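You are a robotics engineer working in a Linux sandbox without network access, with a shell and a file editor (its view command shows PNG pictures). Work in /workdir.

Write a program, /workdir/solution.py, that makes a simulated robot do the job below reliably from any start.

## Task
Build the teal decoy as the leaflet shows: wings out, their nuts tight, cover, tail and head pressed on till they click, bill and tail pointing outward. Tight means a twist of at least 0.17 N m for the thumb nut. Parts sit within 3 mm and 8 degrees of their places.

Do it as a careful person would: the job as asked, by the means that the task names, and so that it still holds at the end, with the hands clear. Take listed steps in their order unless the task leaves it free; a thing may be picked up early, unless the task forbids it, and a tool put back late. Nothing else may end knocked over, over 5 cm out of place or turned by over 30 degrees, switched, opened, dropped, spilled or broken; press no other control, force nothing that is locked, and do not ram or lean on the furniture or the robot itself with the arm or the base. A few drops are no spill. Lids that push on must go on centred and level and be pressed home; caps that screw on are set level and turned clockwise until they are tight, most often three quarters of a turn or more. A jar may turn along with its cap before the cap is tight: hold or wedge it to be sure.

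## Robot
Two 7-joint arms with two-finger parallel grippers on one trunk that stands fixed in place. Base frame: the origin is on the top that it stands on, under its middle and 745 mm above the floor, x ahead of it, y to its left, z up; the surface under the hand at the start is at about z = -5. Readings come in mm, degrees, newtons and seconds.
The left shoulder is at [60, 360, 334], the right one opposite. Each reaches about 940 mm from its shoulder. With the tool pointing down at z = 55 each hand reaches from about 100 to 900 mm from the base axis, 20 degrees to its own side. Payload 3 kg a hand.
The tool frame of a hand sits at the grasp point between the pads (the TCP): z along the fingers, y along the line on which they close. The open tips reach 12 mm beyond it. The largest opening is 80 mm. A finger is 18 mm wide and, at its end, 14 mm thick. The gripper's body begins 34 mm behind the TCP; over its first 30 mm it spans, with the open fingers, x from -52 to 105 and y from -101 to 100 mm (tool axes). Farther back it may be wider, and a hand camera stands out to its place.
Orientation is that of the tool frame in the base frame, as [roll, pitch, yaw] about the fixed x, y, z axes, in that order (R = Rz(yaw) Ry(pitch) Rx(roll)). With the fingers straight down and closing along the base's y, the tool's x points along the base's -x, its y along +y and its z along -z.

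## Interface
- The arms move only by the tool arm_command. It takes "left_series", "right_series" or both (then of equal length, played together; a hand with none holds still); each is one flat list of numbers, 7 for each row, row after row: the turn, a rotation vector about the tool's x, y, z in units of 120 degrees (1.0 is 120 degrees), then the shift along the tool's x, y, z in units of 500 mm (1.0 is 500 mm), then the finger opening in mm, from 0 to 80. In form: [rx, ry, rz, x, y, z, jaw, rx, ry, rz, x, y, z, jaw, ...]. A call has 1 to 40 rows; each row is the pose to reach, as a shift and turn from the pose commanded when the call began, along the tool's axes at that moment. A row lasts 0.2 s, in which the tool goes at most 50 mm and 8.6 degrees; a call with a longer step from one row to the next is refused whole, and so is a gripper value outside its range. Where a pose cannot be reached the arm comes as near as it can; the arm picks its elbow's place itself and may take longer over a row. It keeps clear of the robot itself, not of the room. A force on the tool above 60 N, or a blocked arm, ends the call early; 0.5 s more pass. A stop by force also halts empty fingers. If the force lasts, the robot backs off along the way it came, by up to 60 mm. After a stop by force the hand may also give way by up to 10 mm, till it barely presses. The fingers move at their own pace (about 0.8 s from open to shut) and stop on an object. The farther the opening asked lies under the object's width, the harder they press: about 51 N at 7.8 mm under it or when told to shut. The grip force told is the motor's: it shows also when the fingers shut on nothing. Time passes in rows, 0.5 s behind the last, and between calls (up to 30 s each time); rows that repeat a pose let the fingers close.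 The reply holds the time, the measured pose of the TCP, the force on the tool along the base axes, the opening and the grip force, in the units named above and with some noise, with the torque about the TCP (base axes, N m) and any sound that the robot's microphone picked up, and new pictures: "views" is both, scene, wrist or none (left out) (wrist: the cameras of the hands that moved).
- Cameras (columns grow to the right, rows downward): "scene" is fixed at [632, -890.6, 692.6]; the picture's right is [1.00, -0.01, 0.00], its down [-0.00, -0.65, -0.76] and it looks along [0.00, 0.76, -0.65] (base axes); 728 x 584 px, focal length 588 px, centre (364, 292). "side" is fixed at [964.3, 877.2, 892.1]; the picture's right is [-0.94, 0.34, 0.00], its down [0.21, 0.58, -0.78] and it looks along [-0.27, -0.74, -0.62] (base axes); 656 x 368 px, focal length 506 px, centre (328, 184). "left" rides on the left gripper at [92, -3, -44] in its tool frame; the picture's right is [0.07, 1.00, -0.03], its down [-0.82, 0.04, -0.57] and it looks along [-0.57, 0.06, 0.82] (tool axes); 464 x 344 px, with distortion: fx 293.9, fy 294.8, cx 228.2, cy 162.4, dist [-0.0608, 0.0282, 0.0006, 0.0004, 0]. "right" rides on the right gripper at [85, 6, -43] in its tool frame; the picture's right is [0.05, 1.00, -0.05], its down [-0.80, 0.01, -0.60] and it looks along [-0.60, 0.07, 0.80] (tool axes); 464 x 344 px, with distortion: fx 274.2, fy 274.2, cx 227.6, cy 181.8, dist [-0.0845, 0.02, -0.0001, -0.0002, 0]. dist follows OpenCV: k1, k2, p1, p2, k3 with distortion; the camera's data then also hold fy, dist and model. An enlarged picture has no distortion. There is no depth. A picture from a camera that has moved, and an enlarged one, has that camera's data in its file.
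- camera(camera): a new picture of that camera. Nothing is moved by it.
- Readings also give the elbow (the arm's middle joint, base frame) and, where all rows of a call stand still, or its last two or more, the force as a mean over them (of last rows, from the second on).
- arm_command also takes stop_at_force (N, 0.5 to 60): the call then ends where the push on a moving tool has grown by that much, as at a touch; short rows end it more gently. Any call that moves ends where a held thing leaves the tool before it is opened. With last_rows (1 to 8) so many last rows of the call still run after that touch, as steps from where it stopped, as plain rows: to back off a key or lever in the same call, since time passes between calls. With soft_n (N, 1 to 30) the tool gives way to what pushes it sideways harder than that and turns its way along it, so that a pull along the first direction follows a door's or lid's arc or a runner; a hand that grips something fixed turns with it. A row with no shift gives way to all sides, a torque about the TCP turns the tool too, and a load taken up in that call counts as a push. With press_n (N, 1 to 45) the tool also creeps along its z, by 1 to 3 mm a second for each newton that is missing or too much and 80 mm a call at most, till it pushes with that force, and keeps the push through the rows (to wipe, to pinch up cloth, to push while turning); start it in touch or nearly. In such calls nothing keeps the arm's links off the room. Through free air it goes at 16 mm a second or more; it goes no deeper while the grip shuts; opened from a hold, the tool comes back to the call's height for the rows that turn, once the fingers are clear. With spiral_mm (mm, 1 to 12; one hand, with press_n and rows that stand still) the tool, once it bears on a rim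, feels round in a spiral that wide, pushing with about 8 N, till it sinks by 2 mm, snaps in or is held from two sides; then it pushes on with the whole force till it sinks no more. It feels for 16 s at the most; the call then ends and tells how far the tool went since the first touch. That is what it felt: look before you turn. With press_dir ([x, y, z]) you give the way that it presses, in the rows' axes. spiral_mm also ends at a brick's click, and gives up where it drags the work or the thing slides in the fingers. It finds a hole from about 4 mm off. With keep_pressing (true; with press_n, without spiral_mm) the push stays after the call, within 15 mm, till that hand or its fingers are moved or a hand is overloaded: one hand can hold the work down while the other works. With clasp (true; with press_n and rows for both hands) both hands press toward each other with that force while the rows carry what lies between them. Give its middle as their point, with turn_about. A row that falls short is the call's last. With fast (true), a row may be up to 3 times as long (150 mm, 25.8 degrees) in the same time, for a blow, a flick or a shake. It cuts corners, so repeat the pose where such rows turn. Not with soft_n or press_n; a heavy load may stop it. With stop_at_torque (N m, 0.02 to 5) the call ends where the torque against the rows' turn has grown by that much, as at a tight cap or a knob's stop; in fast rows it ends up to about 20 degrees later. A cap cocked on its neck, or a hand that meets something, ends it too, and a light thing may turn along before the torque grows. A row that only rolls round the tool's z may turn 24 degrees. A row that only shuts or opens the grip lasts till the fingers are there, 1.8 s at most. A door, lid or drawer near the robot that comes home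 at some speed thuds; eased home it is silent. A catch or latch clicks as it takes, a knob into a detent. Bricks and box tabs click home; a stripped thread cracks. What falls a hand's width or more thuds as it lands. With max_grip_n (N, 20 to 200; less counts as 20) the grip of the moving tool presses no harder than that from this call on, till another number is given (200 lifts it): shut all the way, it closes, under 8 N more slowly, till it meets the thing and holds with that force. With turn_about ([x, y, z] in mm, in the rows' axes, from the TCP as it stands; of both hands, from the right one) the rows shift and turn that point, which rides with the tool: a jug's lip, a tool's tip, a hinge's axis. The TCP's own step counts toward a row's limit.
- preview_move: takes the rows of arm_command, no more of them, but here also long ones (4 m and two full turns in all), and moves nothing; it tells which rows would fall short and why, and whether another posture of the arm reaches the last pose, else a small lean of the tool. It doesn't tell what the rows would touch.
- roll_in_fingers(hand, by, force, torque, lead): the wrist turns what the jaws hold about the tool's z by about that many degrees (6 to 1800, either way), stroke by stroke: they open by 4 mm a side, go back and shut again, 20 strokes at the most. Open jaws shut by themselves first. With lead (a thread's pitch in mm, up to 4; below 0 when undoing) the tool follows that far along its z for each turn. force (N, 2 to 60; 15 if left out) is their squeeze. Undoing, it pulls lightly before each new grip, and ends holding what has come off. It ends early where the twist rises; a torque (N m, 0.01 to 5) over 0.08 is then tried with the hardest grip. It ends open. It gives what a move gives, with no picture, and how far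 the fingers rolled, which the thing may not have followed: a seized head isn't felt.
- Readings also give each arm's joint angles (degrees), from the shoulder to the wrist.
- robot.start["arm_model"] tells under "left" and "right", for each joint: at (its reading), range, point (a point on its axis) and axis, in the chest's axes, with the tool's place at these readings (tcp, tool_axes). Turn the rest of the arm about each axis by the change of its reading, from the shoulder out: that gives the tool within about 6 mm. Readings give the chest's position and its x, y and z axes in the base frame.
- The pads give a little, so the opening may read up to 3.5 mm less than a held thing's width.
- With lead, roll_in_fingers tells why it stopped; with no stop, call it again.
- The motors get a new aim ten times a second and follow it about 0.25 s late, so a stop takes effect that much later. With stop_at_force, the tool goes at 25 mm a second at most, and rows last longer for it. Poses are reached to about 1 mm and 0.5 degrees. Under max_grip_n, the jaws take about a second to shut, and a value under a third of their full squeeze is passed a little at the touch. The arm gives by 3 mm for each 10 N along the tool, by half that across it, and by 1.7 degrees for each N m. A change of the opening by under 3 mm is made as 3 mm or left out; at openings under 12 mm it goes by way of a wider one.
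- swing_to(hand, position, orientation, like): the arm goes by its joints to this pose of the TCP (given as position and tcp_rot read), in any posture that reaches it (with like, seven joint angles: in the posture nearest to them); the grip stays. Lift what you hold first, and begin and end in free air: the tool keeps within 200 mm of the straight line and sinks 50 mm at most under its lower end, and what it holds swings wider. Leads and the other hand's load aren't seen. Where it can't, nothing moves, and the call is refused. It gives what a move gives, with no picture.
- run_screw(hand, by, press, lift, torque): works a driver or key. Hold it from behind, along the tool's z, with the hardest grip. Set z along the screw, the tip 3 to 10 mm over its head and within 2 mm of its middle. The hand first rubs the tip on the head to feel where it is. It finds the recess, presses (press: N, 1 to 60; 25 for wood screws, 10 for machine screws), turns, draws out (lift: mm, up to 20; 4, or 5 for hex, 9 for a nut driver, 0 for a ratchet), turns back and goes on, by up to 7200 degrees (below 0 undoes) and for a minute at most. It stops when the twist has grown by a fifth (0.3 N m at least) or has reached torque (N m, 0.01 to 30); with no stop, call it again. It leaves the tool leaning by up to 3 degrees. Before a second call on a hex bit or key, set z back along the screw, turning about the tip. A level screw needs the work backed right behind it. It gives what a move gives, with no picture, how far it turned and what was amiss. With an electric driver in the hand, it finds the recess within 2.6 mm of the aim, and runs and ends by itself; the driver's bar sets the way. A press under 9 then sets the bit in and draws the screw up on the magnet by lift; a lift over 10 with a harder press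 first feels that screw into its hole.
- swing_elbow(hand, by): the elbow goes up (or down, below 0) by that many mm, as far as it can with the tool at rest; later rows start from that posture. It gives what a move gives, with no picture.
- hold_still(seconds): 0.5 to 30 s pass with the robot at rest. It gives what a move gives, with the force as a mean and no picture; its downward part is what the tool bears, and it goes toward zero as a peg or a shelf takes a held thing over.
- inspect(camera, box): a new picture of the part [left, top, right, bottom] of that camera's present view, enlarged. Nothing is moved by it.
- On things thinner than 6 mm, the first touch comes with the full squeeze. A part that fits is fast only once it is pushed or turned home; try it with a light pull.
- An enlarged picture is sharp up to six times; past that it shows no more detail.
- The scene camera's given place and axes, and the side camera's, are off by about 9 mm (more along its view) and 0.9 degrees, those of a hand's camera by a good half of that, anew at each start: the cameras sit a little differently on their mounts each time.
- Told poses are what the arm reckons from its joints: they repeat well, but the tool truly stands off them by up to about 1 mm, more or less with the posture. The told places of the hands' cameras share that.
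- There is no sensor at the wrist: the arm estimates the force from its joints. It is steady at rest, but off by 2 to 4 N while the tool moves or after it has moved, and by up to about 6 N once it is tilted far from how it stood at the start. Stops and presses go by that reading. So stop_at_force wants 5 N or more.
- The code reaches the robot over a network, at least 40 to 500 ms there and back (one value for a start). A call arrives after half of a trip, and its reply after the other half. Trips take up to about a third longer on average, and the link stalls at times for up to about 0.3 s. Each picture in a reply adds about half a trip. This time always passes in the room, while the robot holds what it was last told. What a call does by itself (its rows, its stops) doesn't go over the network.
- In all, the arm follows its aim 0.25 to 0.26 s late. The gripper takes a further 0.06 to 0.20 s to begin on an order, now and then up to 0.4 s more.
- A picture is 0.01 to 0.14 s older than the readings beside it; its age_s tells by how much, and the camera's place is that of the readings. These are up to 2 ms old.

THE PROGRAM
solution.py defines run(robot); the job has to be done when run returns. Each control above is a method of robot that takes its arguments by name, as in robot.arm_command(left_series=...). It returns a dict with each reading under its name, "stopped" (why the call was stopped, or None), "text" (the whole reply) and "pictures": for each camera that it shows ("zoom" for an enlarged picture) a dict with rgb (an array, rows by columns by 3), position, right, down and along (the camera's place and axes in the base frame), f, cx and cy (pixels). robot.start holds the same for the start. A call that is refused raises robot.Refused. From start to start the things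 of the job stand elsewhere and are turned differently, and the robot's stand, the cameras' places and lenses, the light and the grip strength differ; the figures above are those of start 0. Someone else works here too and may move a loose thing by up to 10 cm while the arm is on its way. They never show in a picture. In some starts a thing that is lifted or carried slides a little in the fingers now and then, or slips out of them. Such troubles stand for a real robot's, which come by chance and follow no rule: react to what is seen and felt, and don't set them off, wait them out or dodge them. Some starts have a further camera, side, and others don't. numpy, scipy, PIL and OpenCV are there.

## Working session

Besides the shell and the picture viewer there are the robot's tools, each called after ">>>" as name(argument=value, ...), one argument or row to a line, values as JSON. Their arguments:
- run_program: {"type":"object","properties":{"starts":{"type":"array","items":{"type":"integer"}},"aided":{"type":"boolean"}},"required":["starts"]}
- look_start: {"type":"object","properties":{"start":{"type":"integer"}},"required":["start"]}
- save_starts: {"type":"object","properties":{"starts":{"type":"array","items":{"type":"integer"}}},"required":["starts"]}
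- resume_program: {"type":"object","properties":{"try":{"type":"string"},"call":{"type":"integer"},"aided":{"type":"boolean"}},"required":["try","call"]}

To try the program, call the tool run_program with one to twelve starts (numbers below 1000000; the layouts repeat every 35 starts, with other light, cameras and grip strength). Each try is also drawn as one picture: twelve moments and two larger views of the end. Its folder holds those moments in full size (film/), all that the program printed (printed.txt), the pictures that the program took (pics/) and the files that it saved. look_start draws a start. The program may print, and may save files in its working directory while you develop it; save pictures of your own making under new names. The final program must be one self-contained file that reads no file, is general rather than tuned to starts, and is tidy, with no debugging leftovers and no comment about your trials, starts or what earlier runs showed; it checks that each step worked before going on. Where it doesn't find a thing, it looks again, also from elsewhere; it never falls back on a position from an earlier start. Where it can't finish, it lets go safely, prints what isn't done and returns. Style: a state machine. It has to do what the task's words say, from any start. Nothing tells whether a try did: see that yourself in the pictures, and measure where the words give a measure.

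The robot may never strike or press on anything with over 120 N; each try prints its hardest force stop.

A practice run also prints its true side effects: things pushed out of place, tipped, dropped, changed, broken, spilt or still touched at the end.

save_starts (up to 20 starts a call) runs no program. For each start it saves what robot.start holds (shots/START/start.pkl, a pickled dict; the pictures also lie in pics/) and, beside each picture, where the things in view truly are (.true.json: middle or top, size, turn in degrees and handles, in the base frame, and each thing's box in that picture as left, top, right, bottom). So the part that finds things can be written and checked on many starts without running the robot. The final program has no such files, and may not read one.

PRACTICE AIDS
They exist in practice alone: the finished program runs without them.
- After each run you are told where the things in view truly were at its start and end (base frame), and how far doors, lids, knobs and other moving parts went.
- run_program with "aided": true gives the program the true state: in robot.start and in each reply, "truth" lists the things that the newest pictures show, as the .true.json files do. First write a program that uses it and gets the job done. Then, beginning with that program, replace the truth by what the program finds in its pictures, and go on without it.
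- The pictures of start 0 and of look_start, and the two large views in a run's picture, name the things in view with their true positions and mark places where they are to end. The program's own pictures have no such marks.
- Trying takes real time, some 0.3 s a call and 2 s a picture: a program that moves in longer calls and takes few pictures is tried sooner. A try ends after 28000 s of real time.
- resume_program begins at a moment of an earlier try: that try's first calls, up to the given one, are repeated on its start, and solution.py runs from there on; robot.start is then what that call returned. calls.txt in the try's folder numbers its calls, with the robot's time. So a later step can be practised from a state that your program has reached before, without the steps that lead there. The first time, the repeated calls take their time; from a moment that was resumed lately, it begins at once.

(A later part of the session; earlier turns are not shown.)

```bash
cd /workdir && cat src/e_bench.py src/f_find.py
```

```text
# ---------------------------------------------------------------- what stands where, and plans

# An arm with a grasp on a part at some pose of the part, and the room that the hand has there.
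Hold = collections.namedtuple('Hold', 'cost arm grasp pose room')
STANDOFF = 45.0


def resting(shape, up):
    """The pose of a shape that lies on z = 0 with that axis up and its middle over the origin."""
    axis = unit(np.cross(up, Z)) if abs(up[2]) < 0.999 else X
    T = turn(axis, lean(up)) @ frame(-shape.middle)
    return shift(z=-carry(T, shape.corners)[:, 2].min()) @ T


@functools.lru_cache(maxsize=None)
def room_between(first, second):
    """The room between two hands that come in to these grasps on one part."""
    return min(box_distance(hand_boxes(a.width + 10, a.width, swept=True),
                            carry(invert(a.pose) @ b.pose, hand_shape(round(b.width)).skin(10)), cap=15)
               for a, b in ((first, second), (second, first)))


class Bench:
    """What is known of the table top, and the moves that are possible on it."""

    def __init__(self, arms):
        self.arms = arms
        self.table, self.hull, self.body, self.parts = 0.0, body_shape(), None, []
        self.fixtures, self.spots = np.zeros((0, 3)), np.zeros((0, 4))

    def other(self, arm):
        return next(a for a in self.arms if a is not arm)

    def holder(self, part):
        return next((arm for arm in self.arms if arm.part is part), None)

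    def things(self, but=None):
        parts = [(p.shape, p.pose) for p in self.parts if not self.holder(p)]
        return [(shape, T) for shape, T in [(self.hull, self.body)] + parts if T is not None and shape is not but]

    def assembly(self, but=None):
        """The body with the parts that are on it, as one shape."""
        mounted = [p.shape.moved(invert(self.body) @ p.pose) for p in self.parts if p.mounted and p is not but]
        return Shape([piece for shape in [self.hull] + mounted for piece in shape.pieces])

    def move_body(self, T):
        for part in self.parts:
            if part.mounted:
                part.pose = T @ invert(self.body) @ part.pose
        self.body = T

    def obstacles(self, but=None, more=()):
        return np.vstack([self.fixtures, *more] + [carry(T, shape.skin()) for shape, T in self.things(but)])

    def room(self, arm, pose, joints, boxes, obstacles):
        """How far the boxes of a hand, and its arm, are from the obstacles and the table."""
        lowest = pose[2, 3] + (boxes * pose[2, :3]).min(1).sum(1).min()
        middles, radii = arm.links(joints)
        lowest_link = (middles[:, 2] - radii).min()
        high = obstacles[obstacles[:, 2] > lowest_link - 40]
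        return min(lowest - self.table, lowest_link - self.table, (cdist(high, middles) - radii).min(initial=40),
                   box_distance(boxes, carry(invert(pose), obstacles[obstacles[:, 2] > lowest - 40])))

    def route(self, arm, target):
        """Poses that take a hand and its load to the target, as low as is clear; None if there is no way."""
        start = arm.pose
        (first, last), strain = arm.solve([start, target])
        if np.isinf(strain[1]):
            return None
        first[6] = arm.joints[6] + wrap(first[6] - arm.joints[6])
        obstacles = self.obstacles(more=[self.other(arm).skin()])
        boxes = hand_boxes(max(arm.width, arm.jaw), arm.width if arm.part else min(arm.width, arm.jaw))
        if arm.part:
            solids = [carry(invert(arm.grasp.pose), s.rings.reshape(-1, 3)) for s in arm.part.shape.solids]
            boxes = np.concatenate([boxes, [(c.min(0), c.max(0)) for c in solids]])
        turning = arm.forward(np.linspace(first, last, 21))[0]
        angle = 20 * max(gap(A, B)[1] for A, B in zip(turning, turning[1:]))
        count = int(1.6 * max(gap(start, target)[0] / ROW_MM, angle / ROW_DEGREES)) + 2
        shares = np.sin(np.linspace(0, np.pi / 2, count + 1))[:, None] ** 2
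        crossing = arm.forward(first + shares * (last - first))[0]
        crossing[:, :3, 3] = start[:3, 3] + shares * (target[:3, 3] - start[:3, 3])
        crossing[0], crossing[-1] = start, target
        for floor in min(start[2, 3], target[2, 3]) + np.array([0, 25, 50, 80, 120, 170, 230, 300]):
            crossing[:, 2, 3] = np.maximum(crossing[:, 2, 3], floor)
            path = np.array([start, *line(start, crossing[0]), *crossing[1:], *line(crossing[-1], target)])
            joints, strain = arm.solve(path)
            way = np.r_[0, np.cumsum(np.linalg.norm(np.diff(path[:, :3, 3], axis=0), axis=1))]
            if np.isinf(strain[way > 60]).any() or abs(np.diff(joints[way > 60], axis=0)).max(initial=0) > 40:
                continue
            room = np.array([self.room(arm, T, q, boxes, obstacles) for T, q in zip(path, joints)])
            if (room > np.minimum(18, np.minimum(room[0] + way / 8, room[-1] + (way[-1] - way) / 8) - 3)).all():
                return list(path[1:])
        return None

    def vantages(self, arm, shape, T, distance, slant, unlike=()):
        """Poses for a look at a thing, the best first: in reach, unhindered, and across the given cameras."""
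        point, skin = carry(T, shape.middle), carry(T, shape.skin(8)[::1 + len(shape.skin(8)) // 60])
        poses = [arm.vantage(point, distance * farther, bearing, slant * share)
                 for farther, share in ((1, 1), (1.25, 0.6)) for bearing in range(0, 360, 20)]
        other = self.other(arm)
        blockers = self.things(shape) + [(hand_shape(round(other.width)), other.pose)]
        obstacles = self.obstacles(more=[other.skin()])
        costs = {}
        for k, (pose, joints, strain) in enumerate(zip(poses, *arm.solve(poses))):
            if strain < np.inf and self.room(arm, pose, joints, hand_boxes(80, 0), obstacles) > 25:
                eye = (pose @ arm.camera)[:3, 3]
                hidden = np.any([s.hides(carry(invert(B), skin), carry(invert(B), eye)) for s, B in blockers], axis=0)
                alike = [unit((point - eye)[:2]) @ unit((point - C[:3, 3])[:2]) for C in unlike]
                costs[k] = (0.5 * strain + abs(joints - arm.joints).max() / 150 + 6 * hidden.mean() + 1.5 * (k >= 18)
                            + 2 * max([a * a + 0.6 * a for a in alike], default=0))
        return [poses[k] for k in sorted(costs, key=costs.get)]

    def holds(self, pairs, poses, obstacles, steepest, standoff=STANDOFF):
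        """Each pair of arm and grasp that can get at the part, with the best of the part's poses for it."""
        found = {}
        for arm in self.arms:
            tries = [(grasp, pose, pose @ grasp.pose) for a, grasp in pairs if a is arm for pose in poses]
            tries = [(grasp, pose, T) for grasp, pose, T in tries if lean(-T[:3, 2]) < steepest]
            if not tries:
                continue
            joints, strain = arm.solve([T for _, _, T in tries])
            strain = np.maximum(strain, arm.solve([T @ shift(z=-standoff) for _, _, T in tries])[1])
            costs = 0.6 * strain + [grasp.cost + 3 * (lean(-T[:3, 2]) / steepest) ** 1.5 for grasp, _, T in tries]
            for k in np.argsort(costs):
                grasp, pose, T = tries[k]
                if costs[k] < np.inf and (arm, grasp) not in found:
                    room = self.room(arm, T, joints[k], hand_boxes(grasp.width + 6, grasp.width, swept=True), obstacles)
                    if room > 1:
                        found[arm, grasp] = Hold(costs[k] + 4 / (room + 1), arm, grasp, pose, room)
        return sorted(found.values(), key=lambda hold: hold.cost)

    def picks(self, part, pose, firm=False, more=()):
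        """The ways to get hold of a part that lies at the pose, or the way that it is held."""
        if pose is None:
            arm = self.holder(part)
            return [Hold(0, arm, arm.grasp, None, 0)]
        overhead = np.vstack([np.zeros((0, 3)), *more] + [carry(p.pose, p.shape.skin(8)) for p in self.parts if p.mounted])
        skin = carry(pose, part.shape.skin(8))
        if cdist(overhead[overhead[:, 2] > skin[:, 2].max() + 25, :2], skin[:, :2]).min(initial=99) < 8:
            return []
        pairs = [(arm, grasp) for arm in self.arms for grasp in part.grasps if grasp.firm or not firm]
        return self.holds(pairs, [pose], self.obstacles(part.shape, more), 58)

    def seats(self, part, pairs, more=()):
        goals = [self.body @ goal for goal in part.goals]
        pairs = [(arm, grasp) for arm, grasp in pairs if grasp.firm]
        return self.holds(pairs, goals, self.obstacles(part.shape, more), 6 if part.fastening == 'screw' else 36)

    def meeting(self, giver, taker):
        """The taker's hold at the place in the air where both hands can be on the part; None if there is none."""
        left, right = (h.grasp.pose for h in sorted((giver, taker), key=lambda hold: hold.arm.name))
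        across = unit(right[:3, 2] - left[:3, 2])
        ahead = unit(np.cross(across, 0.01 * left[:3, 0] - right[:3, 2] - left[:3, 2]))
        level = invert(frame((left[:3, 3] + right[:3, 3]) / 2, np.c_[ahead, across, np.cross(ahead, across)]))
        poses = np.array([shift(x, 0, z) @ turn(Z, yaw) @ turn(X, roll) @ turn(Y, pitch) @ level
                          for x, z, yaw, roll, pitch in itertools.product(
                              (480, 560), (200, 260, 320), (-20, 0, 20), (-15, 0, 15), range(0, 360, 30))])
        solved = [(h, *h.arm.solve(poses @ h.grasp.pose @ shift(z=-back))) for h in (giver, taker) for back in (0, 70)]
        costs = 0.3 * sum(strain for _, _, strain in solved) + poses[:, 2, 3] / 200
        obstacles = self.obstacles()
        for k in np.argsort(costs)[:150]:
            if costs[k] < np.inf and all(self.room(h.arm, poses[k] @ h.grasp.pose, joints[k], hand_boxes(80, 0, True),
                                                   obstacles) > 30 for h, joints, _ in solved):
                return taker._replace(pose=poses[k])
        return None

    def plan(self, part, pose, more=()):
        """Holds that bring a part to its place: the first one, those of any hand-overs, and that at the place."""
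        picks = {(h.arm, h.grasp): h for h in self.picks(part, pose, True, more)}
        direct = [(picks[h.arm, h.grasp], h) for h in self.seats(part, picks, more)]
        if direct:
            return list(min(direct, key=lambda chain: chain[0].cost + chain[1].cost))
        picks = self.picks(part, pose, False, more)[:24]
        seats = [h for arm in self.arms if picks for h in self.seats(part, [(arm, g) for g in part.grasps], more)[:12]]
        once = ((a, b) for a in picks for b in seats if a.arm is not b.arm)
        twice = ((a, Hold(grasp.cost, self.other(a.arm), grasp, None, 0), b) for a in picks[:4]
                 for b in [h for h in seats if h.arm is a.arm][:3] for grasp in part.grasps[::3])
        for chains in (once, twice):
            chains = [(chain, min(room_between(a.grasp, b.grasp) for a, b in zip(chain, chain[1:]))) for chain in chains]
            chains = [(sum(h.cost for h in chain) + 16 / (room + 2), chain) for chain, room in chains if room > 2]
            for _, chain in sorted(chains, key=lambda c: c[0])[:8]:
                meetings = [self.meeting(a, b) for a, b in zip(chain, chain[1:])]
                if all(meetings):
                    return [chain[0], *meetings, chain[-1]]
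        return None

    def plan_aside(self, part, pose, more=()):
        """Two holds that take a part to a free spot from where it can be mounted later."""
        picks = {(h.arm, h.grasp): h for h in self.picks(part, pose)[:12]}
        obstacles = self.obstacles(part.shape, more)
        standing = obstacles[obstacles[:, 2] > self.table + BOARD + 1][::3]
        nearest = max((T[:3, :3] @ up for T in part.twins for up in part.ups), key=lambda up: up @ part.pose[2, :3])
        rests = [turn(Z, yaw) @ resting(part.shape, up) for up in (nearest, Z) for yaw in range(0, 360, 45)]
        spots = self.spots[self.spots[:, 3] > min(part.shape.radius, 50), :3]
        room = cdist(spots[:, :2], standing[:, :2]).min(1) - part.shape.radius
        costs = np.where(room > 15, cdist(spots, [part.pose[:3, 3]])[:, 0] / 8 - np.minimum(room, 100), np.inf)
        for _ in range(6):
            if not picks or costs.min(initial=np.inf) == np.inf:
                break
            spot = spots[costs.argmin()]
            costs[cdist(spots, [spot])[:, 0] < 70] = np.inf
            for hold in self.holds(picks, [frame(spot) @ T for T in rests], self.obstacles(part.shape), 58)[:3]:
                if self.plan(part, hold.pose, more):
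                    return [picks[hold.arm, hold.grasp], hold]
        return None


# ---------------------------------------------------------------- finding things on the table

CELL, CORNER, CELLS = 2.0, np.array([200.0, -660.0]), np.array([370, 660])
DIRECTIONS = 12
# Hues as the logarithms of red and of blue over green, with the table as grey, and how far they may be off.
HUES = {'red': ((0.7, -0.15), (0.3, 0.3)), 'rust': ((0.48, -0.27), (0.2, 0.2)), 'brass': ((0.22, -0.62), (0.18, 0.32)),
        'brown': ((0.1, -0.11), (0.12, 0.14)), 'blue': ((-0.1, 0.4), (0.3, 0.2)), 'black': ((0.04, 0), (0.16, 0.14)),
        'grey': ((0.12, -0.12), (0.25, 0.28))}


class Chart:
    """What views from above show on level planes over the table: edges, by their direction, and hues."""

    def __init__(self, views, table):
        self.views, self.table, self.layers = views, table, {}
        self.hues = {v: np.log((v.smooth[..., ::2] + 8) / (v.smooth[..., 1:2] + 8)) for v in views}
        greys = [np.median([self.hues[w][::9, ::9] for w in views if w.mount is v.mount], axis=(0, 1, 2)) for v in views]
        for view, grey in zip(views, greys):
            self.hues[view] -= grey
        self.sheets = [sheet for sheet in map(self.sheet, views) if sheet]

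    def sheet(self, view):
        """A view laid flat on the table; its channels are the edge directions and, last, what it covers."""
        x, y = (np.arange(2 * n) * CELL / 2 + c - CELL / 4 for n, c in zip(CELLS, CORNER))
        back = invert(view.pose)[:3]
        lens = np.array([[view.f, 0, view.centre[0]], [0, view.f, view.centre[1]], [0, 0, 1]])
        H = lens @ back @ [[CELL / 2, 0, x[0]], [0, CELL / 2, y[0]], [0, 0, self.table], [0, 0, 1]]
        clear = np.pad(np.ones(view.size[::-1] - 6, np.uint8), 3)
        for shape, T in view.blockers[:1]:
            for solid in shape.solids:
                outline = np.clip(view.project(carry(T, solid.rings.reshape(-1, 3))), -3000, 3000)
                cv2.fillConvexPoly(clear, cv2.convexHull(outline.astype(np.int32)), 0)
        covered = cv2.warpPerspective(clear, H, (len(x), len(y)), flags=cv2.WARP_INVERSE_MAP)[::2, ::2]
        left, top, width, height = cv2.boundingRect(covered)
        if min(width, height) < 4:
            return None
        covered = covered[top:top + height, left:left + width].astype(np.float32)
        flat = cv2.warpPerspective(np.sqrt(view.smooth + 10), H @ [[1, 0, 2 * left], [0, 1, 2 * top], [0, 0, 1]],
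                                   (2 * width, 2 * height), flags=cv2.WARP_INVERSE_MAP | cv2.INTER_LINEAR,
                                   borderMode=cv2.BORDER_REPLICATE)
        rise = cv2.Sobel(flat, cv2.CV_32F, 1, 0, scale=0.125) + 1j * cv2.Sobel(flat, cv2.CV_32F, 0, 1, scale=0.125)
        doubled = (rise ** 2).sum(-1)
        strength = abs(doubled) / (abs(doubled) + 0.06)
        channels = []
        for k in range(DIRECTIONS):
            edges = strength * (0.5 - 0.5 * np.cos(np.angle(doubled) - np.float32(2 * np.pi * k / DIRECTIONS))) ** 10
            edges = cv2.resize(cv2.dilate(edges, np.ones((3, 3))), (width, height), interpolation=cv2.INTER_AREA)
            channels.append(cv2.GaussianBlur(edges, (0, 0), 0.6) * covered)
        return view.pose[:3, 3], (left, top), channels + [covered]

    def layer(self, z):
        """The edges that the views agree on at a height, 0 to 100 for each direction and cell."""
        if z not in self.layers:
            total = np.zeros((DIRECTIONS + 1, *CELLS[::-1]), np.float32)
            for eye, corner, channels in self.sheets:
                shrink = (eye[2] - z) / (eye[2] - self.table)
                under = (eye[:2] - CORNER) / CELL
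                offset = under + shrink * (corner - under)
                left, top = np.maximum(offset.astype(int), 0)
                window = total[:, top:top + channels[0].shape[0], left:left + channels[0].shape[1]]
                for part, channel in zip(window, channels):
                    part += cv2.warpAffine(channel, np.c_[shrink * np.eye(2), offset - (left, top)], part.shape[::-1])
            self.layers[z] = (100 * total[:-1] / (total[-1] + 0.4)).astype(np.int16)
        return self.layers[z]

    def guesses(self, shape, ups, levels, allowed, count=6):
        """The resting poses at which most of a shape's outline lies on edges, within the allowed cells."""
        found = []
        for up, level in itertools.product(ups, levels):
            rest = shift(z=level) @ resting(shape, up)
            index, fraction, _, _ = shape.outline(carry(invert(rest), 3000 * Z), 40 + int(shape.radius / 2))
            points = carry(rest, shape.on_edges(index, fraction))
            angles = heading((carry(rest, shape.on_edges(index, fraction + 0.1)) - points).T)
            layers = [self.layer(z) for z in 4 * np.rint(points[:, 2] / 4)]
            rim = int(np.linalg.norm(points[:, :2], axis=1).max() / CELL) + 1
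            width, height = CELLS - 2 * rim
            crosswise = (abs(wrap(angles, 180)) > 45).astype(int)
            for yaw in np.linspace(0, 360, min(3 * rim, 120), endpoint=False):
                cells = np.rint(carry(turn(Z, yaw), points)[:, :2] / CELL).astype(int) + rim
                directions = np.rint((angles + yaw) * DIRECTIONS / 180).astype(int) % DIRECTIONS
                totals = np.zeros((2, height, width), np.int16)
                for layer, group, k, (i, j) in zip(layers, crosswise, directions, cells):
                    totals[group] += layer[k, j:j + height, i:i + width]
                total = totals[0] + totals[1] + 2 * np.minimum(*totals)
                _, best, _, cell = cv2.minMaxLoc(total * allowed[rim:-rim, rim:-rim])
                found.append((best / len(points), shift(*CORNER + CELL * np.add(cell, rim)) @ turn(Z, yaw) @ rest))
        kept, marks = [], shape.skin(8)[::1 + len(shape.skin(8)) // 150]
        for _, T in sorted(found, key=lambda f: -f[0])[:150]:
            if len(kept) < count and all(cdist(carry(T, marks), carry(K, shape.skin())).min(1).max() > 6 for K in kept):
                kept.append(T)
        return kept

    def showing(self, points, share=0.3):
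        return [view for view in self.views if view.holds(view.project(points)).mean() > share]

    def likeness(self, part, T, things):
        """How well the hue at a pose suits the part, from 0 to 1."""
        hues, skin = [np.zeros((1, 2))], part.shape.skin()
        for view in self.showing(carry(T, skin)):
            points = carry(T, skin[~part.shape.hides(skin, carry(invert(T), view.pose[:3, 3]))])
            hues.append(read(self.hues[view], view.project(points)[None])[0, view.shows(points, things)])
        hue, leeway = HUES[part.colour]
        return np.exp(-0.1 * (((np.median(np.vstack(hues), 0) - hue) / leeway) ** 2).sum() ** 2)

    def find(self, part, ups, levels, things, allowed):
        """The pose of a part that the views bear out best, and how well."""
        found = [(None, 0.0)]
        for guess in self.guesses(part.shape, ups, levels, allowed):
            T, merit = fit_part(part, guess, self.showing(carry(guess, part.shape.corners)), things, count=110)
            found.append((T, merit * self.likeness(part, T, things)))
        return max(found, key=lambda f: f[1])

    def ground(self, things):
        """Points on the boards, and bare level spots among the things, each with its free radius."""
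        places = np.dstack([*(CORNER[:, None, None] + CELL * np.indices(CELLS[::-1])[::-1]),
                            np.full(CELLS[::-1], self.table + BOARD)])
        votes = np.zeros(CELLS[::-1])
        for view in self.views:
            pixels = view.project(places)
            red, blue = cv2.split(read(self.hues[view], pixels))
            votes += view.holds(pixels) * np.where((red > 0.15) & (blue < -0.2) & (red - blue > 0.45), 2, -1)
        orange = cv2.morphologyEx((votes > 0) & ~cv2.dilate(footprint(things), disc(8)), cv2.MORPH_OPEN, disc(10))
        covered = cv2.dilate(footprint(things[1:]), disc(24))
        boards = np.zeros_like(orange)
        count, labels = cv2.connectedComponents(cv2.dilate(orange, disc(12)) | covered)
        for label in range(1, count):
            cells = cv2.findNonZero(orange * (labels == label))
            if cells is not None and max(cv2.minAreaRect(cells)[1]) * CELL < 340:
                cv2.fillConvexPoly(boards, cv2.boxPoints(cv2.minAreaRect(cells)).astype(np.int32), 1)
        boards = cv2.dilate(boards | orange, disc(4))
        edges = np.where(boards, *(self.layer(4 * round(z / 4)).max(0) for z in (self.table + BOARD + 4, self.table)))
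        bare = ((edges < 45) | covered) & (votes != 0) & (cv2.morphologyEx(boards, cv2.MORPH_GRADIENT, disc(6)) == 0)
        among = np.array([carry(T, shape.middle)[:2] for shape, T in things] + [(360, 450), (360, -450)])
        inside = cv2.fillConvexPoly(np.zeros_like(orange), cv2.convexHull(np.int32((among - CORNER) / CELL)), 1)
        places[boards == 0, 2] = self.table
        spots = np.dstack([places, CELL * cv2.distanceTransform(bare, cv2.DIST_L2, 3) * inside])[::8, ::8]
        return places[::2, ::2][boards[::2, ::2] > 0] - 1.5 * Z, spots.reshape(-1, 4)


def disc(radius):
    return cv2.getStructuringElement(cv2.MORPH_ELLIPSE, (2 * int(radius / CELL) + 1,) * 2)


def footprint(things):
    """The cells that the things stand over."""
    covered = np.zeros(CELLS[::-1], np.uint8)
    for shape, T in things:
        for solid in shape.solids:
            cells = np.rint((carry(T, solid.rings.reshape(-1, 3))[:, :2] - CORNER) / CELL)
            cv2.fillConvexPoly(covered, cv2.convexHull(cells.astype(np.int32)), 1)
    return covered
```

```bash
cd /workdir && cat src/g_rig.py src/h_job.py dev/build.py dev/logwrap.py dev/t14.py dev/env.py dev/sv.py
```

```text
# ---------------------------------------------------------------- moving about and looking

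class Rig:
    """The two arms at the bench: the moves and looks that the job's states are made of."""

    def __init__(self, robot):
        readings = dict(robot.start)
        self.arms = [Arm(robot, name, readings) for name in HANDS]
        self.bench = Bench(self.arms)

    def park(self, arm):
        """Takes an arm out of the way and back to its usual posture."""
        home = shift(470, SIDE[arm.name] * 540, 300) @ turn(Y, 180)
        if max(gap(arm.pose, home)) > 5:
            path = self.bench.route(arm, home)
            if path is None:
                raise Trouble(f'the {arm.name} arm finds no way out')
            arm.sweep(path)
        usual = arm.solve([home])[0][0]
        if abs(usual - arm.joints).max() > 12:
            arm.call('swing_to', hand=arm.name, position=home[:3, 3].tolist(), orientation=[180, 0, 180],
                     like=usual.tolist())

    def travel(self, arm, *targets):
        """Takes a hand to the first of the targets that there is a way to."""
        if abs(wrap(arm.solve([arm.pose])[0][0] - arm.joints)).max() > 35:
            self.park(arm)
        for hindrance in (None, self.bench.other(arm), arm):
            if hindrance:
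                self.park(hindrance)
            for target in targets[:4]:
                path = self.bench.route(arm, target)
                if path:
                    arm.sweep(path)
                    if max(gap(arm.pose, target)) > 8:
                        raise Trouble(f'the {arm.name} arm fell short')
                    return
        raise Trouble(f'the {arm.name} arm finds no way')

    def view(self, arm, box=((0, 0), (1, 1))):
        other = self.bench.other(arm)
        fingers = Shape(hand_shape(round(arm.width)).pieces[len(PALM):])
        return View(arm.picture(box), arm.mount, [(fingers, arm.pose), (hand_shape(round(other.width)), other.pose)])

    def look(self, arm, points, margin=12):
        """A view of the points and what lies within the margin of them."""
        grown = np.reshape(points, (-1, 1, 3)) + margin * np.vstack([np.eye(3), -np.eye(3)])
        return self.view(arm, arm.box_round(grown.reshape(-1, 3)))

    def face(self, arm, shape, T, distance, slant, unlike=()):
        """Brings a hand's camera to where it sees a thing well."""
        poses = self.bench.vantages(arm, shape, T, distance, slant, unlike)
        if not poses:
            raise Trouble(f'the {arm.name} camera has no place to look from')
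        self.travel(arm, *poses)

    def make_room(self, arm, point, radius=450):
        """Parks the other arm if it is near a point where this one is to work."""
        other = self.bench.other(arm)
        if np.linalg.norm(other.pose[:2, 3] - point[:2]) < radius:
            self.park(other)

    def free_arm(self, point):
        """The empty hand on the point's side of the table, with room made for it."""
        arm = min(self.arms, key=lambda a: (a.part is not None, -SIDE[a.name] * point[1]))
        self.make_room(arm, point)
        return arm

    def scan(self, arm):
        """Views from above of an arm's half of the table."""
        self.park(self.bench.other(arm))
        side, views = SIDE[arm.name], []
        for x, y, bearing, slant in ((570, 150, 30, 12), (610, 300, 0, 22), (570, 350, -35, 12)):
            self.travel(arm, arm.vantage((x, side * y, 0), 430, side * bearing, slant))
            views += [self.view(arm, np.add([(0, 0), (0.5, 0.5)], corner)) for corner in itertools.product((0, 0.5), repeat=2)]
        return views

    def circle_body(self, arm, stations):
        """Views of the body's deck from several sides; the stations are distances and slants."""
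        bench, views = self.bench, []
        self.park(bench.other(arm))
        for distance, slant in stations:
            self.face(arm, bench.hull, bench.body @ shift(z=20), distance, slant, [v.pose for v in views])
            views.append(self.look(arm, carry(bench.body, rectangle(-85, 85, -45, 45, 10))))
        return views

    def sight_body(self, view, blockers=(), but=None):
        """Where a view shows the body to be; None if it is not about where it was."""
        T, merit, _ = fit(self.bench.assembly(but), self.bench.body, [view], spread(2, 0.6, 0.08, 1), 5, blockers,
                          count=500)
        print('   body merit %.2f' % merit, twist_between(self.bench.body, T) * [1, 1, 1, 57, 57, 57])  # DEV
        return T if merit > 0.4 else None

    def gauge(self, part, on_body):
        """Measures with both cameras how a part sits in the hand; on_body, also where the body is under it."""
        bench = self.bench
        arm = bench.holder(part)
        guess = arm.pose @ invert(arm.grasp.pose)
        points = carry(guess, part.shape.corners)
        if on_body:
            points = np.vstack([points, carry(bench.body @ shift(*0.6 * part.goals[0][:2, 3]), circle(55))])
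        own, far = (self.look(a, points) for a in (arm, bench.other(arm)))
        if on_body:
            bodies = [self.sight_body(view, [(part.shape, guess)]) for view in (own, far)]
            if bodies[1] is None:
                raise Trouble('the body is not where it was', State.FIND_BODY)
            bench.move_body(bodies[0] if bodies[0] is not None else bodies[1])
            far.told = bench.body @ invert(bodies[1]) @ far.told
        fits = [fit(part.shape, guess, [own, far], sigma, reach, bench.things(), 0.3 if on_body else 1.5)
                for sigma, reach in ((spread(1, 1, 0.7, 0.7), 3), (spread(4, 4, 6, 3), 10))]
        T, merit, _ = fits[int(fits[1][1] > fits[0][1] + 0.05)]
        print('   held merit %.2f %.2f' % (fits[0][1], fits[1][1]), twist_between(invert(arm.pose) @ guess, invert(arm.pose) @ T) * [1, 1, 1, 57, 57, 57])  # DEV
        if merit < 0.35:
            raise Trouble(f'the {part.name} is not seen in the hand')
        arm.grasp = Grasp(invert(T) @ arm.pose, arm.grasp.width, 0, arm.grasp.firm)
        return T

    def take(self, arm, part, grasp, pose):
        """Moves the open hand in to a grasp on the part and closes it."""
        target = pose @ grasp.pose
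        back = (target[:3, 3] - arm.pose[:3, 3]) @ target[:3, 2]
        arm.glide(target @ shift(z=-back))
        if arm.feel(target, step=4) > 4:
            raise Trouble(f'the fingers met something on their way to the {part.name}')
        arm.grip(0)
        print('   took', arm.width, grasp.width, arm.force, gap(arm.pose, target))  # DEV
        if not -5 < arm.width - grasp.width < 3:
            arm.grip(arm.width + 8)
            raise Trouble(f'the fingers did not close on the {part.name} as they should')
        arm.part, arm.grasp = part, Grasp(invert(pose) @ arm.pose, grasp.width, 0, grasp.firm)

    def let_go(self, arm, back=STANDOFF):
        arm.grip(max(arm.width, arm.grasp.width) + 6)
        arm.part = None
        arm.glide(arm.pose @ shift(z=-back))


# ---------------------------------------------------------------- the state machine

State = enum.Enum('State', 'SURVEY FIND_BODY SEARCH CHOOSE EXAMINE PLAN PICK HAND_OVER SET_ASIDE ALIGN SEAT PRESS '
                           'SCREW CHECK REVIEW GIVE_UP DONE')


class Job:
    """Each state is the method of that name; it gives the next state or raises Trouble."""

    def __init__(self, robot):
        self.robot, self.rig = robot, Rig(robot)
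        self.bench = self.rig.bench
        self.leaflet = carry(shift(345), leaflet_shape(90).skin(15))
        self.bench.fixtures = self.leaflet
        self.part, self.holds, self.in_the_way = None, None, False
        self.troubles = collections.Counter()

    def run(self):
        state = State.SURVEY
        while state is not State.DONE:
            try:
                state = getattr(self, state.name.lower())()
            except (Trouble, self.robot.Refused) as trouble:
                state = self.recover(trouble)

    def recover(self, trouble):
        """Gets the hands clear after a trouble and gives the state to go on from."""
        print('Trouble:', trouble)
        return State.GIVE_UP

    def survey(self):
        """Finds the body, calibrates the cameras and the kit's size on it, and finds everything else."""
        rig, bench = self.rig, self.bench
        chart = Chart([view for arm in rig.arms for view in rig.scan(arm)], bench.table)
        bench.body = chart.guesses(bench.hull, [Z], range(-20, 11, 6), 1 - footprint([]))[0]
        views, glances = chart.showing(carry(bench.body, circle(40)), 0.9), []
        for arm in rig.arms[::-1]:
            views += rig.circle_body(arm, ((330, 15), (170, 35), (240, 50), (320, 40), (180, 45)))
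            rig.travel(arm, arm.vantage((220, 0, 100), 500, -150 * SIDE[arm.name], 50))
            glances.append(rig.view(arm))
        ways = [bench.body @ turn(Z, a) for a in (0, 180)]
        guess = max(ways, key=lambda T: sum(fit(bench.hull, T, [v], spread(6, 6, 0.5, 2), 14)[1] for v in views))
        bench.body, merit, scale = calibrate(bench.hull, guess, views)
        print('   calibrated', merit, scale, bench.body[:3, 3])  # DEV
        if merit < 0.5:
            raise Trouble('the body is not found', State.SURVEY)
        bench.hull, bench.parts, bench.table = bench.hull.scaled(scale), kit(scale), bench.body[2, 3] - DECK * scale
        T, merit, _ = max((fit(leaflet_shape(), shift(290, y, bench.table) @ turn(Z, yaw), glances, spread(30, 1, 1, 6), 30)
                           for y in range(-80, 81, 40) for yaw in (-10, 0, 10)), key=lambda f: f[1])
        if merit > 0.55:
            self.leaflet = carry(T, leaflet_shape(5).skin(10))
        self.find_parts(Chart(chart.views, bench.table))
        return State.CHOOSE

    def find_parts(self, chart):
        bench = self.bench
        loose = sorted((p for p in bench.parts if not p.mounted and not bench.holder(p)), key=lambda p: -p.shape.radius)
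        for part in loose:
            part.pose = None
        for part in loose:
            things = bench.things()
            T, merit = chart.find(part, part.ups, bench.table + np.array([0, BOARD]), things, 1 - footprint(things))
            part.pose = T if merit > 0.36 else None
            print('   found', part.name, '%.2f' % merit, carry(T, part.shape.middle), '%.0f' % lean(T[:3, 2]))  # DEV
        if not len(bench.spots):
            boards, bench.spots = chart.ground(bench.things())
            bench.fixtures = np.vstack([self.leaflet, boards])

    def search(self):
        """Looks the table over again."""
        self.find_parts(Chart([view for arm in self.rig.arms for view in self.rig.scan(arm)], self.bench.table))
        if self.part.pose is None:
            raise Trouble(f'the {self.part.name} is not found', State.SEARCH)
        return State.EXAMINE

    def wings_to_come(self):
        bench = self.bench
        return [carry(bench.body @ p.goals[0], p.shape.skin()) for p in bench.parts[:bench.parts.index(self.part)]
                if 'wing' in p.name and not p.mounted]

    def choose(self):
        """Takes up the next part, or first one that the next wing would cover."""
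        bench = self.bench
        waiting = [part for part in bench.parts if not part.mounted]
        if not waiting:
            return State.REVIEW
        self.in_the_way = True
        for self.part in waiting[1:] if 'wing' in waiting[0].name else ():
            if self.part.pose is not None and not bench.plan(self.part, self.part.pose, self.wings_to_come()):
                return State.EXAMINE
        self.part, self.in_the_way = waiting[0], False
        return State.SEARCH if self.part.pose is None else State.EXAMINE

    def examine(self):
        """Looks at the part closely from two sides, or three, to learn just how it lies."""
        rig, part, views = self.rig, self.part, []
        arm = rig.free_arm(part.pose[:3, 3])
        for slant in (35, 45, 40):
            rig.face(arm, part.shape, part.pose, 200, slant, [v.pose for v in views])
            views.append(rig.look(arm, carry(part.pose, part.shape.corners), 18))
            if len(views) > 1:
                part.pose, merit = fit_part(part, part.pose, views, self.bench.things(part.shape))
                print('   examined %.2f' % merit, carry(part.pose, part.shape.middle), '%.1f' % lean(part.pose[:3, 2]))  # DEV
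                if merit > (0.6 if len(views) == 2 else 0.48):
                    return State.PLAN
        raise Trouble(f'the {part.name} is not where it was', State.SEARCH)

    def plan(self):
        bench, part = self.bench, self.part
        pose = None if bench.holder(part) else part.pose
        self.holds = None if self.in_the_way else bench.plan(part, pose)
        self.aside = not self.holds
        self.holds = self.holds or bench.plan_aside(part, pose, self.wings_to_come())
        if not self.holds:
            raise Trouble(f'there is no way to handle the {part.name}')
        print('   plan', self.aside, [(h.arm.name, round(h.cost, 1), round(h.room, 1), None if h.pose is None else round(lean(-(h.pose @ h.grasp.pose)[:3, 2]))) for h in self.holds])  # DEV
        return self.onward() if pose is None else State.PICK

    def onward(self):
        """The state for the next hold of the plan, now that the present one is taken."""
        del self.holds[0]
        return State.HAND_OVER if len(self.holds) > 1 else State.SET_ASIDE if self.aside else State.ALIGN

    def pick(self):
        rig, part, (_, arm, grasp, pose, room) = self.rig, self.part, self.holds[0]
        rig.make_room(arm, pose[:3, 3])
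        arm.jaw = min(80, grasp.width + 6 + min(room, 10))
        rig.travel(arm, pose @ grasp.pose @ shift(z=-STANDOFF))
        view = rig.look(arm, carry(pose, part.shape.corners))
        T, merit, _ = fit(part.shape, pose, [view], spread(1.5, 0.3, 0.2, 1), 4, self.bench.things(part.shape))
        print('   last look %.2f' % merit, twist_between(pose, T) * [1, 1, 1, 57, 57, 57])  # DEV
        if merit < 0.4:
            raise Trouble(f'the {part.name} is not where it was', State.SEARCH)
        rig.take(arm, part, grasp, T)
        arm.glide(shift(z=30) @ arm.pose @ shift(z=-15))
        return self.onward()

    def hand_over(self):
        rig, part, (_, taker, grasp, pose, _) = self.rig, self.part, self.holds[0]
        giver = self.bench.holder(part)
        rig.park(taker)
        rig.travel(giver, pose @ giver.grasp.pose)
        taker.jaw = grasp.width + 10
        rig.travel(taker, pose @ grasp.pose @ shift(z=-70))
        rig.take(taker, part, grasp, rig.gauge(part, False))
        rig.let_go(giver, 70)
        rig.park(giver)
        return self.onward()

    def set_aside(self):
        rig, part, (_, arm, _, pose, _) = self.rig, self.part, self.holds[0]
        rig.make_room(arm, pose[:3, 3])
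        target = pose @ arm.grasp.pose
        rig.travel(arm, shift(z=30) @ target)
        arm.feel(shift(z=-2) @ target, 6)
        part.pose = arm.pose @ invert(arm.grasp.pose)
        rig.let_go(arm)
        return State.CHOOSE

    def align(self):
        """Holds the part just over its place, as both cameras see it."""
        rig, bench, part, (_, arm, _, pose, _) = self.rig, self.bench, self.part, self.holds[0]
        self.goal = invert(bench.body) @ pose
        rig.make_room(arm, pose[:3, 3], 300)
        hover = shift(z=part.depth + 28) @ pose
        rig.travel(arm, hover @ arm.grasp.pose)
        rig.face(bench.other(arm), part.shape, hover, 330, 65, [arm.pose @ arm.camera])
        rig.gauge(part, True)
        arm.glide(shift(z=part.depth + 24) @ bench.body @ self.goal @ arm.grasp.pose)
        return State.SEAT

    def seat(self):
        """Lowers the part into its place by feel."""
        rig, part = self.rig, self.part
        arm = self.bench.holder(part)
        target = self.bench.body @ self.goal @ arm.grasp.pose
        short = arm.feel(shift(z=-8) @ target) - 8
        print('   short %.1f' % short, arm.force, arm.torque, twist_between(target, arm.pose)[:3])  # DEV
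        if part.fastening == 'click':
            for _ in range(8):
                reply = arm.follow([shift(z=-2.5) @ arm.pose] * 3)
                print('   press', arm.force, twist_between(target, arm.pose)[:3], arm.width)  # DEV
                if abs(arm.force[2]) > 45:
                    break
        if part.fastening == 'screw':
            for _ in range(3):
                reply = arm.call('roll_in_fingers', hand=arm.name, by=1800, torque=0.22, lead=1.0)
                print('   roll', arm.force, twist_between(target, arm.pose)[:3], arm.width)  # DEV
                if reply['stopped']:
                    break
        else:
            arm.follow([shift(z=abs(arm.force[2]) * 0.3) @ arm.pose] * 2)
        rig.let_go(arm)
        part.pose, part.mounted = self.bench.body @ self.goal, True
        return State.CHECK

    def check(self):
        rig, bench, part = self.rig, self.bench, self.part
        points = np.vstack([carry(part.pose, part.shape.corners), carry(bench.body @ shift(*0.6 * part.goals[0][:2, 3]), circle(55))])
        views = [rig.look(arm, points) for arm in rig.arms]
        for view in views:
            T = rig.sight_body(view, [(part.shape, part.pose)], part)
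            if T is not None:
                view.told = bench.body @ invert(T) @ view.told
        T, merit, _ = fit(part.shape, part.pose, views, spread(1, 4, 2, 2), 6, bench.things(part.shape), 0.3)
        print('   check %.2f' % merit, twist_between(np.eye(4), invert(part.pose) @ T) * [1, 1, 1, 57, 57, 57])  # DEV
        return State.CHOOSE

    def review(self):
        for arm in self.rig.arms:
            self.rig.park(arm)
        return State.DONE

    def give_up(self):
        return State.DONE


def run(robot):
    Job(robot).run()
import glob,sys
s=''.join(open(f).read() for f in sorted(glob.glob('/workdir/src/*.py')))
for f in sys.argv[1:]: s+='\n\n'+open(f'/workdir/dev/{f}.py').read()
compile(s,'solution.py','exec')
open('/workdir/solution.py','w').write(s); print(len(s.splitlines()),'lines')
# ---- development wrapper ----
import pickle as _pickle, time as _time, sys as _sys
np.set_printoptions(precision=2, suppress=True, linewidth=200, legacy='1.25')
class _Log:
    def __init__(s, robot):
        s._r = robot; s.start = robot.start; s.Refused = robot.Refused
        s._f = open('log.pkl', 'wb'); s.n = 0; s.t = 0; s._put('start', {}, robot.start)
    def _put(s, name, kw, r):
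        q = dict(r); q['pictures'] = {k: dict(v, rgb=cv2.imencode('.png', v['rgb'])[1]) for k, v in r.get('pictures', {}).items()}
        _pickle.dump((name, kw, q), s._f); s._f.flush()
    def __getattr__(s, name):
        def call(**kw):
            try: r = getattr(s._r, name)(**kw)
            except s.Refused as e: s._put('refused', kw, {'text': str(e)}); raise
            s.n += 1; s._put(name, kw, r); s.t = r.get('time_s', s.t)
            if name not in ('inspect', 'camera'):
                extra = [l for l in r['text'].splitlines() if not l.startswith(('left_', 'right_', 'time_s', 'chest', 'left joints allow', 'right joints allow'))]
                if extra: print('      [%d %s]' % (s.n, name), ' | '.join(extra)[:330])
            return r
        return call
def _traced(name):
    f = getattr(Job, name)
    def g(self):
        print('%s %s  #%d t=%.0f' % (name.upper(), self.part.name if self.part else '', self.robot.n, self.robot.t)); return f(self)
    setattr(Job, name, g)
for _s in State:
    if hasattr(Job, _s.name.lower()): _traced(_s.name.lower())
_run = run
def run(robot):
    log = _Log(robot); t = _time.time()
    out = _sys.stdout; _sys.stdout = open('out.txt', 'w', buffering=1)
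    try:
        _run(log)
    finally:
        _sys.stdout = out; L = open('out.txt').readlines()
        print('troubles %d | %s | real %.0f cpu %.0f' % (sum(l.startswith('Trouble') for l in L), L[-1].strip()[-200:], _time.time() - t, _time.process_time()))
from sv import *
cal=pickle.load(open('tmp/cal2.pkl','rb')); F=pickle.load(open('tmp/found.pkl','rb')); GR=pickle.load(open('tmp/ground.pkl','rb'))
for run in RUNS:
    job=Job(Fake(int(run.split('start')[1]))); b=job.bench; B,k,_=cal[run]; b.body,b.hull,b.parts,b.table=B,b.hull.scaled(k),kit(k),B[2,3]-DECK*k
    b.fixtures=np.vstack([carry(shift(290),leaflet_shape(5).skin(10)),GR[run][0]]); b.spots=GR[run][1]; S=load(run,False)[0][2]
    for p in b.parts: p.pose=F[run][p.name]; c=carry(p.pose,p.shape.middle); p.pose[:3,3]+=nearest(S,p.name,c)['centre']-c
    txt=[]; t0=time.time()
    for it in range(16):
        if job.choose() is State.REVIEW: break
        p=job.part; H=None if job.in_the_way else b.plan(p,p.pose); aside=not H; H=H or b.plan_aside(p,p.pose,job.wings_to_come())
        if not H: txt.append(p.name+' FAIL'); p.pose,p.mounted=B@p.goals[0],True; continue
        d=' '.join('%s%d/%.0f'%(h.arm.name[0],lean(-(h.pose@h.grasp.pose)[:3,2]),h.room) for h in H)
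        txt.append(p.name.split()[-1]+(' ASIDE ' if aside else ' ')+d); p.pose,p.mounted=H[-1].pose,not aside
    print(run[-7:],'%.0fs'%(time.time()-t0),'; '.join(txt))
import glob,pickle,sys,time,os
sys.path.insert(0,'/workdir/dev')
for _f in sorted(glob.glob('/workdir/src/*.py')): exec(compile(open(_f).read(),_f,'exec'))
from logs import load
from montage import montage
from tab import truth
np.set_printoptions(precision=2,suppress=True,linewidth=200)
class Fake:
    class Refused(Exception): pass
    def __init__(s,start): s.start=pickle.load(open(f'/workdir/shots/{start}/start.pkl','rb'))
    def camera(s,camera): return s.start
def draw(view,items,up=2):
    im=cv2.resize((255*(view.rgb[...,::-1]/255.)**0.7).astype(np.uint8),None,fx=up,fy=up,interpolation=cv2.INTER_CUBIC)
    for sh,T in items:
        m=Match(sh,T,view,1.5,count=400)
        if not len(m.points): continue
        s=m.support(0,0.6)
        for p,k in zip(m.pixels,s): cv2.circle(im,tuple(np.rint(((p+.5)*up-.5)*8).astype(int)),8,(0,int(255*k),int(255*(1-k))),-1,cv2.LINE_AA,3)
    return im
from env import *
def survey_data(run):
    L=load(run); S=L[0][2]; rd=dict(S); M={h:np.eye(4) for h in HANDS}; V=[]
    for n,kw,r in L[1:]:
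        rd.update(r)
        if n=='inspect':
            h=kw['camera']; T=frame(rd[h+'_position'],Rotation.from_euler('xyz',rd[h+'_tcp_rot'],degrees=True).as_matrix())
            v=View(r['pictures']['zoom'],M[h],[(Shape(hand_shape(round(rd[h+'_width'])).pieces[len(PALM):]),T)]); v.hand=h; V.append(v)
    return S,M,V
RUNS=sorted(glob.glob('/workdir/runs/01[12]_*'))
KEY={'battery':'battery','motor':'motor','receiver':'receiver','cover':'cover','wing':'decoy wing','nut':'nut','tail':'tail','head':'head'}
def nearest(S,name,c):
    return min([t for t in S['truth'] if KEY[name.split()[-1]] in t['name']],key=lambda t:np.linalg.norm(c-t['centre']))
```

```bash
cd /workdir && time python3 dev/t14.py
```

```text
_start2 18s battery l0/10 r65/0 l75/3 l0/3; motor FAIL; receiver l0/27 l0/3; cover l1/7 l0/4; wing r26/2 r14/4; wing r0/5 r0/4; nut r3/6 r0/7; nut r2/7 r0/7; tail l0/7 l0/4; head l18/5 r58/25 r0/25
_start3 17s battery l0/1 r59/2 r0/2; motor FAIL; receiver l0/11 r75/2 r0/2; cover l0/6 l0/4; wing r2/5 r0/3; wing r0/2 r0/3; nut r1/6 r0/4; nut r0/7 r0/4; tail l0/6 l0/4; head r2/15 l61/24 l0/24
start12 13s battery l0/25 l0/3; motor l1/21 l0/2; receiver l0/16 l0/3; cover l14/4 l14/3; left wing FAIL; left nut FAIL; wing r5/4 r0/4; nut r0/6 r0/5; tail l14/1 l14/2; head l0/36 l0/26
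start14 14s battery l0/40 l0/1; motor FAIL; receiver l1/1 r39/3 r0/3; cover l0/7 l0/4; left wing FAIL; wing l15/3 l15/4; nut r2/9 r0/5; nut r1/7 r0/5; tail l1/5 l0/4; head l11/15 r72/25 r0/25
start20 6s battery l0/40 l0/2; motor l0/20 l0/2; receiver l0/22 r90/3 r0/3; cover l5/8 l0/4; wing l0/5 l0/4; wing r0/2 r0/4; nut r3/7 r0/5; nut r3/7 r0/5; tail l0/6 l0/4; head l14/17 r64/26 r0/26
start22 8s battery l0/40 l0/1; motor ASIDE l1/8 l0/11; motor l14/9 r58/1 r0/1; receiver l0/26 l0/3; cover l0/5 l0/4; wing ASIDE r0/5 r0/3; head ASIDE l3/14 l4/15; wing r0/5 r0/4; wing r0/3 r0/4; nut r1/8 r0/6; nut r1/8 r0/7; tail r14/3 r15/2; head l43/2 r56/24 r14/24
start30 16s battery l0/37 l0/2; motor FAIL; receiver l0/21 r90/2 r0/2; cover l2/4 l0/4; wing r0/4 r0/3; wing l0/5 l0/3; nut r2/8 r0/4; nut r2/8 r0/4; tail l0/5 l0/4; head l7/11 r62/24 r0/24
_start4 17s battery l0/40 l0/2; motor FAIL; receiver l14/6 r72/3 r0/3; cover l0/7 l0/4; right wing FAIL; wing l0/4 l0/4; nut r2/7 r0/6; nut r1/7 r0/6; tail l0/6 l0/4; head r0/10 r0/25
_start7 17s battery l0/40 l0/2; motor FAIL; receiver l1/21 r90/2 r0/2; cover r8/5 r0/4; left wing FAIL; wing r1/5 r0/3; nut r2/7 r0/5; nut r1/2 l90/6 l0/6; tail r1/5 r0/4; head l11/13 r58/26 r0/26
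_start8 8s battery l0/40 l0/3; motor l13/8 r44/2 r0/2; receiver l15/13 r83/3 r0/3; cover l2/6 l0/4; head ASIDE r11/13 r10/15; wing r0/5 r0/4; wing l3/8 l0/4; nut r1/6 r0/5; nut r0/7 r0/5; tail l0/7 l0/4; head r10/15 l44/26 l0/26
real	2m30.555s
user	2m28.617s
sys	0m0.296s
```

View /workdir/start0/pics/000_scene.png

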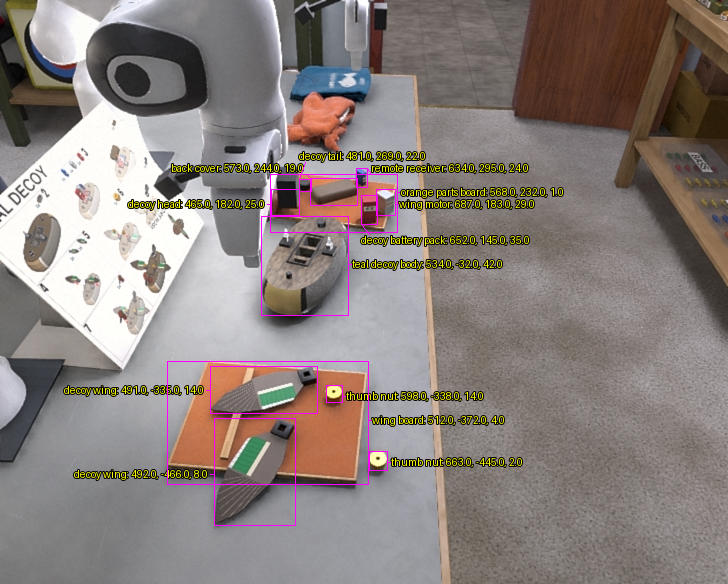

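```bash
cd /workdir && python3 dev/build.py logwrap
```

```text
1565 lines
```

>>> run_program(
  starts=[20,12],
  aided=true,
)

```text
start 20: the program ran to its end; ended at 558 s after 227 calls; force stops 0; side effects: td nut port is still touched; picture: runs/013_start20/film.png
truly, at the start (base frame, mm): teal decoy body middle [627.0, 53.0, 39.0], turned 95.0 degrees; decoy battery pack middle [628.0, 327.0, 31.0], turned 179.0 degrees; wing motor middle [580.0, 450.0, 25.0], turned 132.0 degrees; remote receiver middle [575.0, 258.0, 20.0], turned 143.0 degrees; decoy wing middle [527.0, -234.0, 8.0], turned -74.0 degrees; decoy wing middle [680.0, -153.0, 2.0], turned -71.0 degrees; back cover middle [529.0, 367.0, 14.0], turned -99.0 degrees; thumb nut middle [640.0, -277.0, 9.0], turned 164.0 degrees; thumb nut middle [536.0, -163.0, 9.0], turned -125.0 degrees; decoy tail middle [427.0, 435.0, 18.0], turned 18.0 degrees; decoy head middle [433.0, 259.0, 19.0], turned -55.0 degrees; orange parts board middle [526.0, 358.0, -4.0], turned 87.0 degrees; wing board middle [567.0, -196.0, -2.0], turned 84.0 degrees; decoy leaflet middle [194.0, -8.0, 123.0], turned 91.0 degrees
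truly, at the end (base frame, mm): teal decoy body middle [627.0, 53.0, 39.0], turned 95.0 degrees; decoy battery pack middle [630.0, 25.0, 44.0], turned 95.0 degrees; wing motor middle [627.0, 61.0, 50.0], turned 95.0 degrees; remote receiver middle [624.0, 91.0, 55.0], turned 96.0 degrees; decoy wing middle [510.0, 42.0, 66.0], turned 95.0 degrees; decoy wing middle [744.0, 64.0, 66.0], turned 95.0 degrees; back cover middle [627.0, 54.0, 67.0], turned -85.0 degrees; thumb nut middle [640.0, -277.0, 9.0], turned 164.0 degrees; thumb nut middle [585.0, 41.0, 124.0], turned -109.0 degrees; decoy tail middle [427.0, 435.0, 18.0], turned 18.0 degrees; decoy head middle [433.0, 259.0, 18.0], turned -55.0 degrees; wing board middle [567.0, -196.0, -2.0], turned 84.0 degrees; orange parts board middle [526.0, 358.0, -4.0], turned 87.0 degrees; decoy leaflet middle [194.0, -8.0, 123.0], turned 91.0 degrees
troubles 1 | GIVE_UP right nut  #227 t=558 | real 486 cpu 51

start 12: the program ran to its end; ended at 441 s after 169 calls; force stops 0; side effects: none; picture: runs/013_start12/film.png
truly, at the start (base frame, mm): teal decoy body middle [590.0, 81.0, 49.0], turned 96.0 degrees; decoy battery pack middle [640.0, 303.0, 40.0], turned 65.0 degrees; wing motor middle [547.0, 443.0, 35.0], turned -153.0 degrees; remote receiver middle [689.0, 391.0, 18.0], turned 167.0 degrees; decoy wing middle [619.0, -297.0, 13.0], turned -161.0 degrees; decoy wing middle [563.0, -136.0, 18.0], turned -87.0 degrees; back cover middle [558.0, 342.0, 24.0], turned -42.0 degrees; thumb nut middle [723.0, -159.0, 18.0], turned -100.0 degrees; thumb nut middle [738.0, -320.0, 12.0], turned 7.0 degrees; decoy tail middle [443.0, 396.0, 27.0], turned 155.0 degrees; decoy head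 middle [475.0, 314.0, 44.0], turned 89.0 degrees; orange parts board middle [548.0, 364.0, 6.0], turned 99.0 degrees; wing board middle [607.0, -206.0, 8.0], turned 98.0 degrees
truly, at the end (base frame, mm): teal decoy body middle [591.0, 81.0, 49.0], turned 95.0 degrees; decoy battery pack middle [593.0, 54.0, 54.0], turned 96.0 degrees; wing motor middle [590.0, 89.0, 60.0], turned 95.0 degrees; remote receiver middle [588.0, 119.0, 65.0], turned 96.0 degrees; decoy wing middle [619.0, -297.0, 13.0], turned -161.0 degrees; decoy wing middle [563.0, -136.0, 18.0], turned -87.0 degrees; back cover middle [591.0, 82.0, 77.0], turned 95.0 degrees; thumb nut middle [723.0, -159.0, 18.0], turned -100.0 degrees; thumb nut middle [738.0, -320.0, 12.0], turned 7.0 degrees; decoy tail middle [443.0, 396.0, 27.0], turned 155.0 degrees; decoy head middle [475.0, 314.0, 44.0], turned 89.0 degrees; wing board middle [607.0, -206.0, 8.0], turned 98.0 degrees; orange t-shirt middle [457.0, 717.0, 27.0], its own corners (two of the hem, then the upper outer ends) [[519.0, 596.0, 2.0], [460.0, 816.0, 1.0], [366.0, 699.0, 4.0], [424.0, 634.0, 1.0]], the middle of its top edge [376.0, 731.0, 13.0], 18% lying open; orange parts board middle [548.0, 364.0, 6.0], turned 99.0 degrees; decoy leaflet middle [201.0, -60.0, 133.0], turned 91.0 degrees
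troubles 1 | GIVE_UP left wing  #169 t=440 | real 374 cpu 45
```

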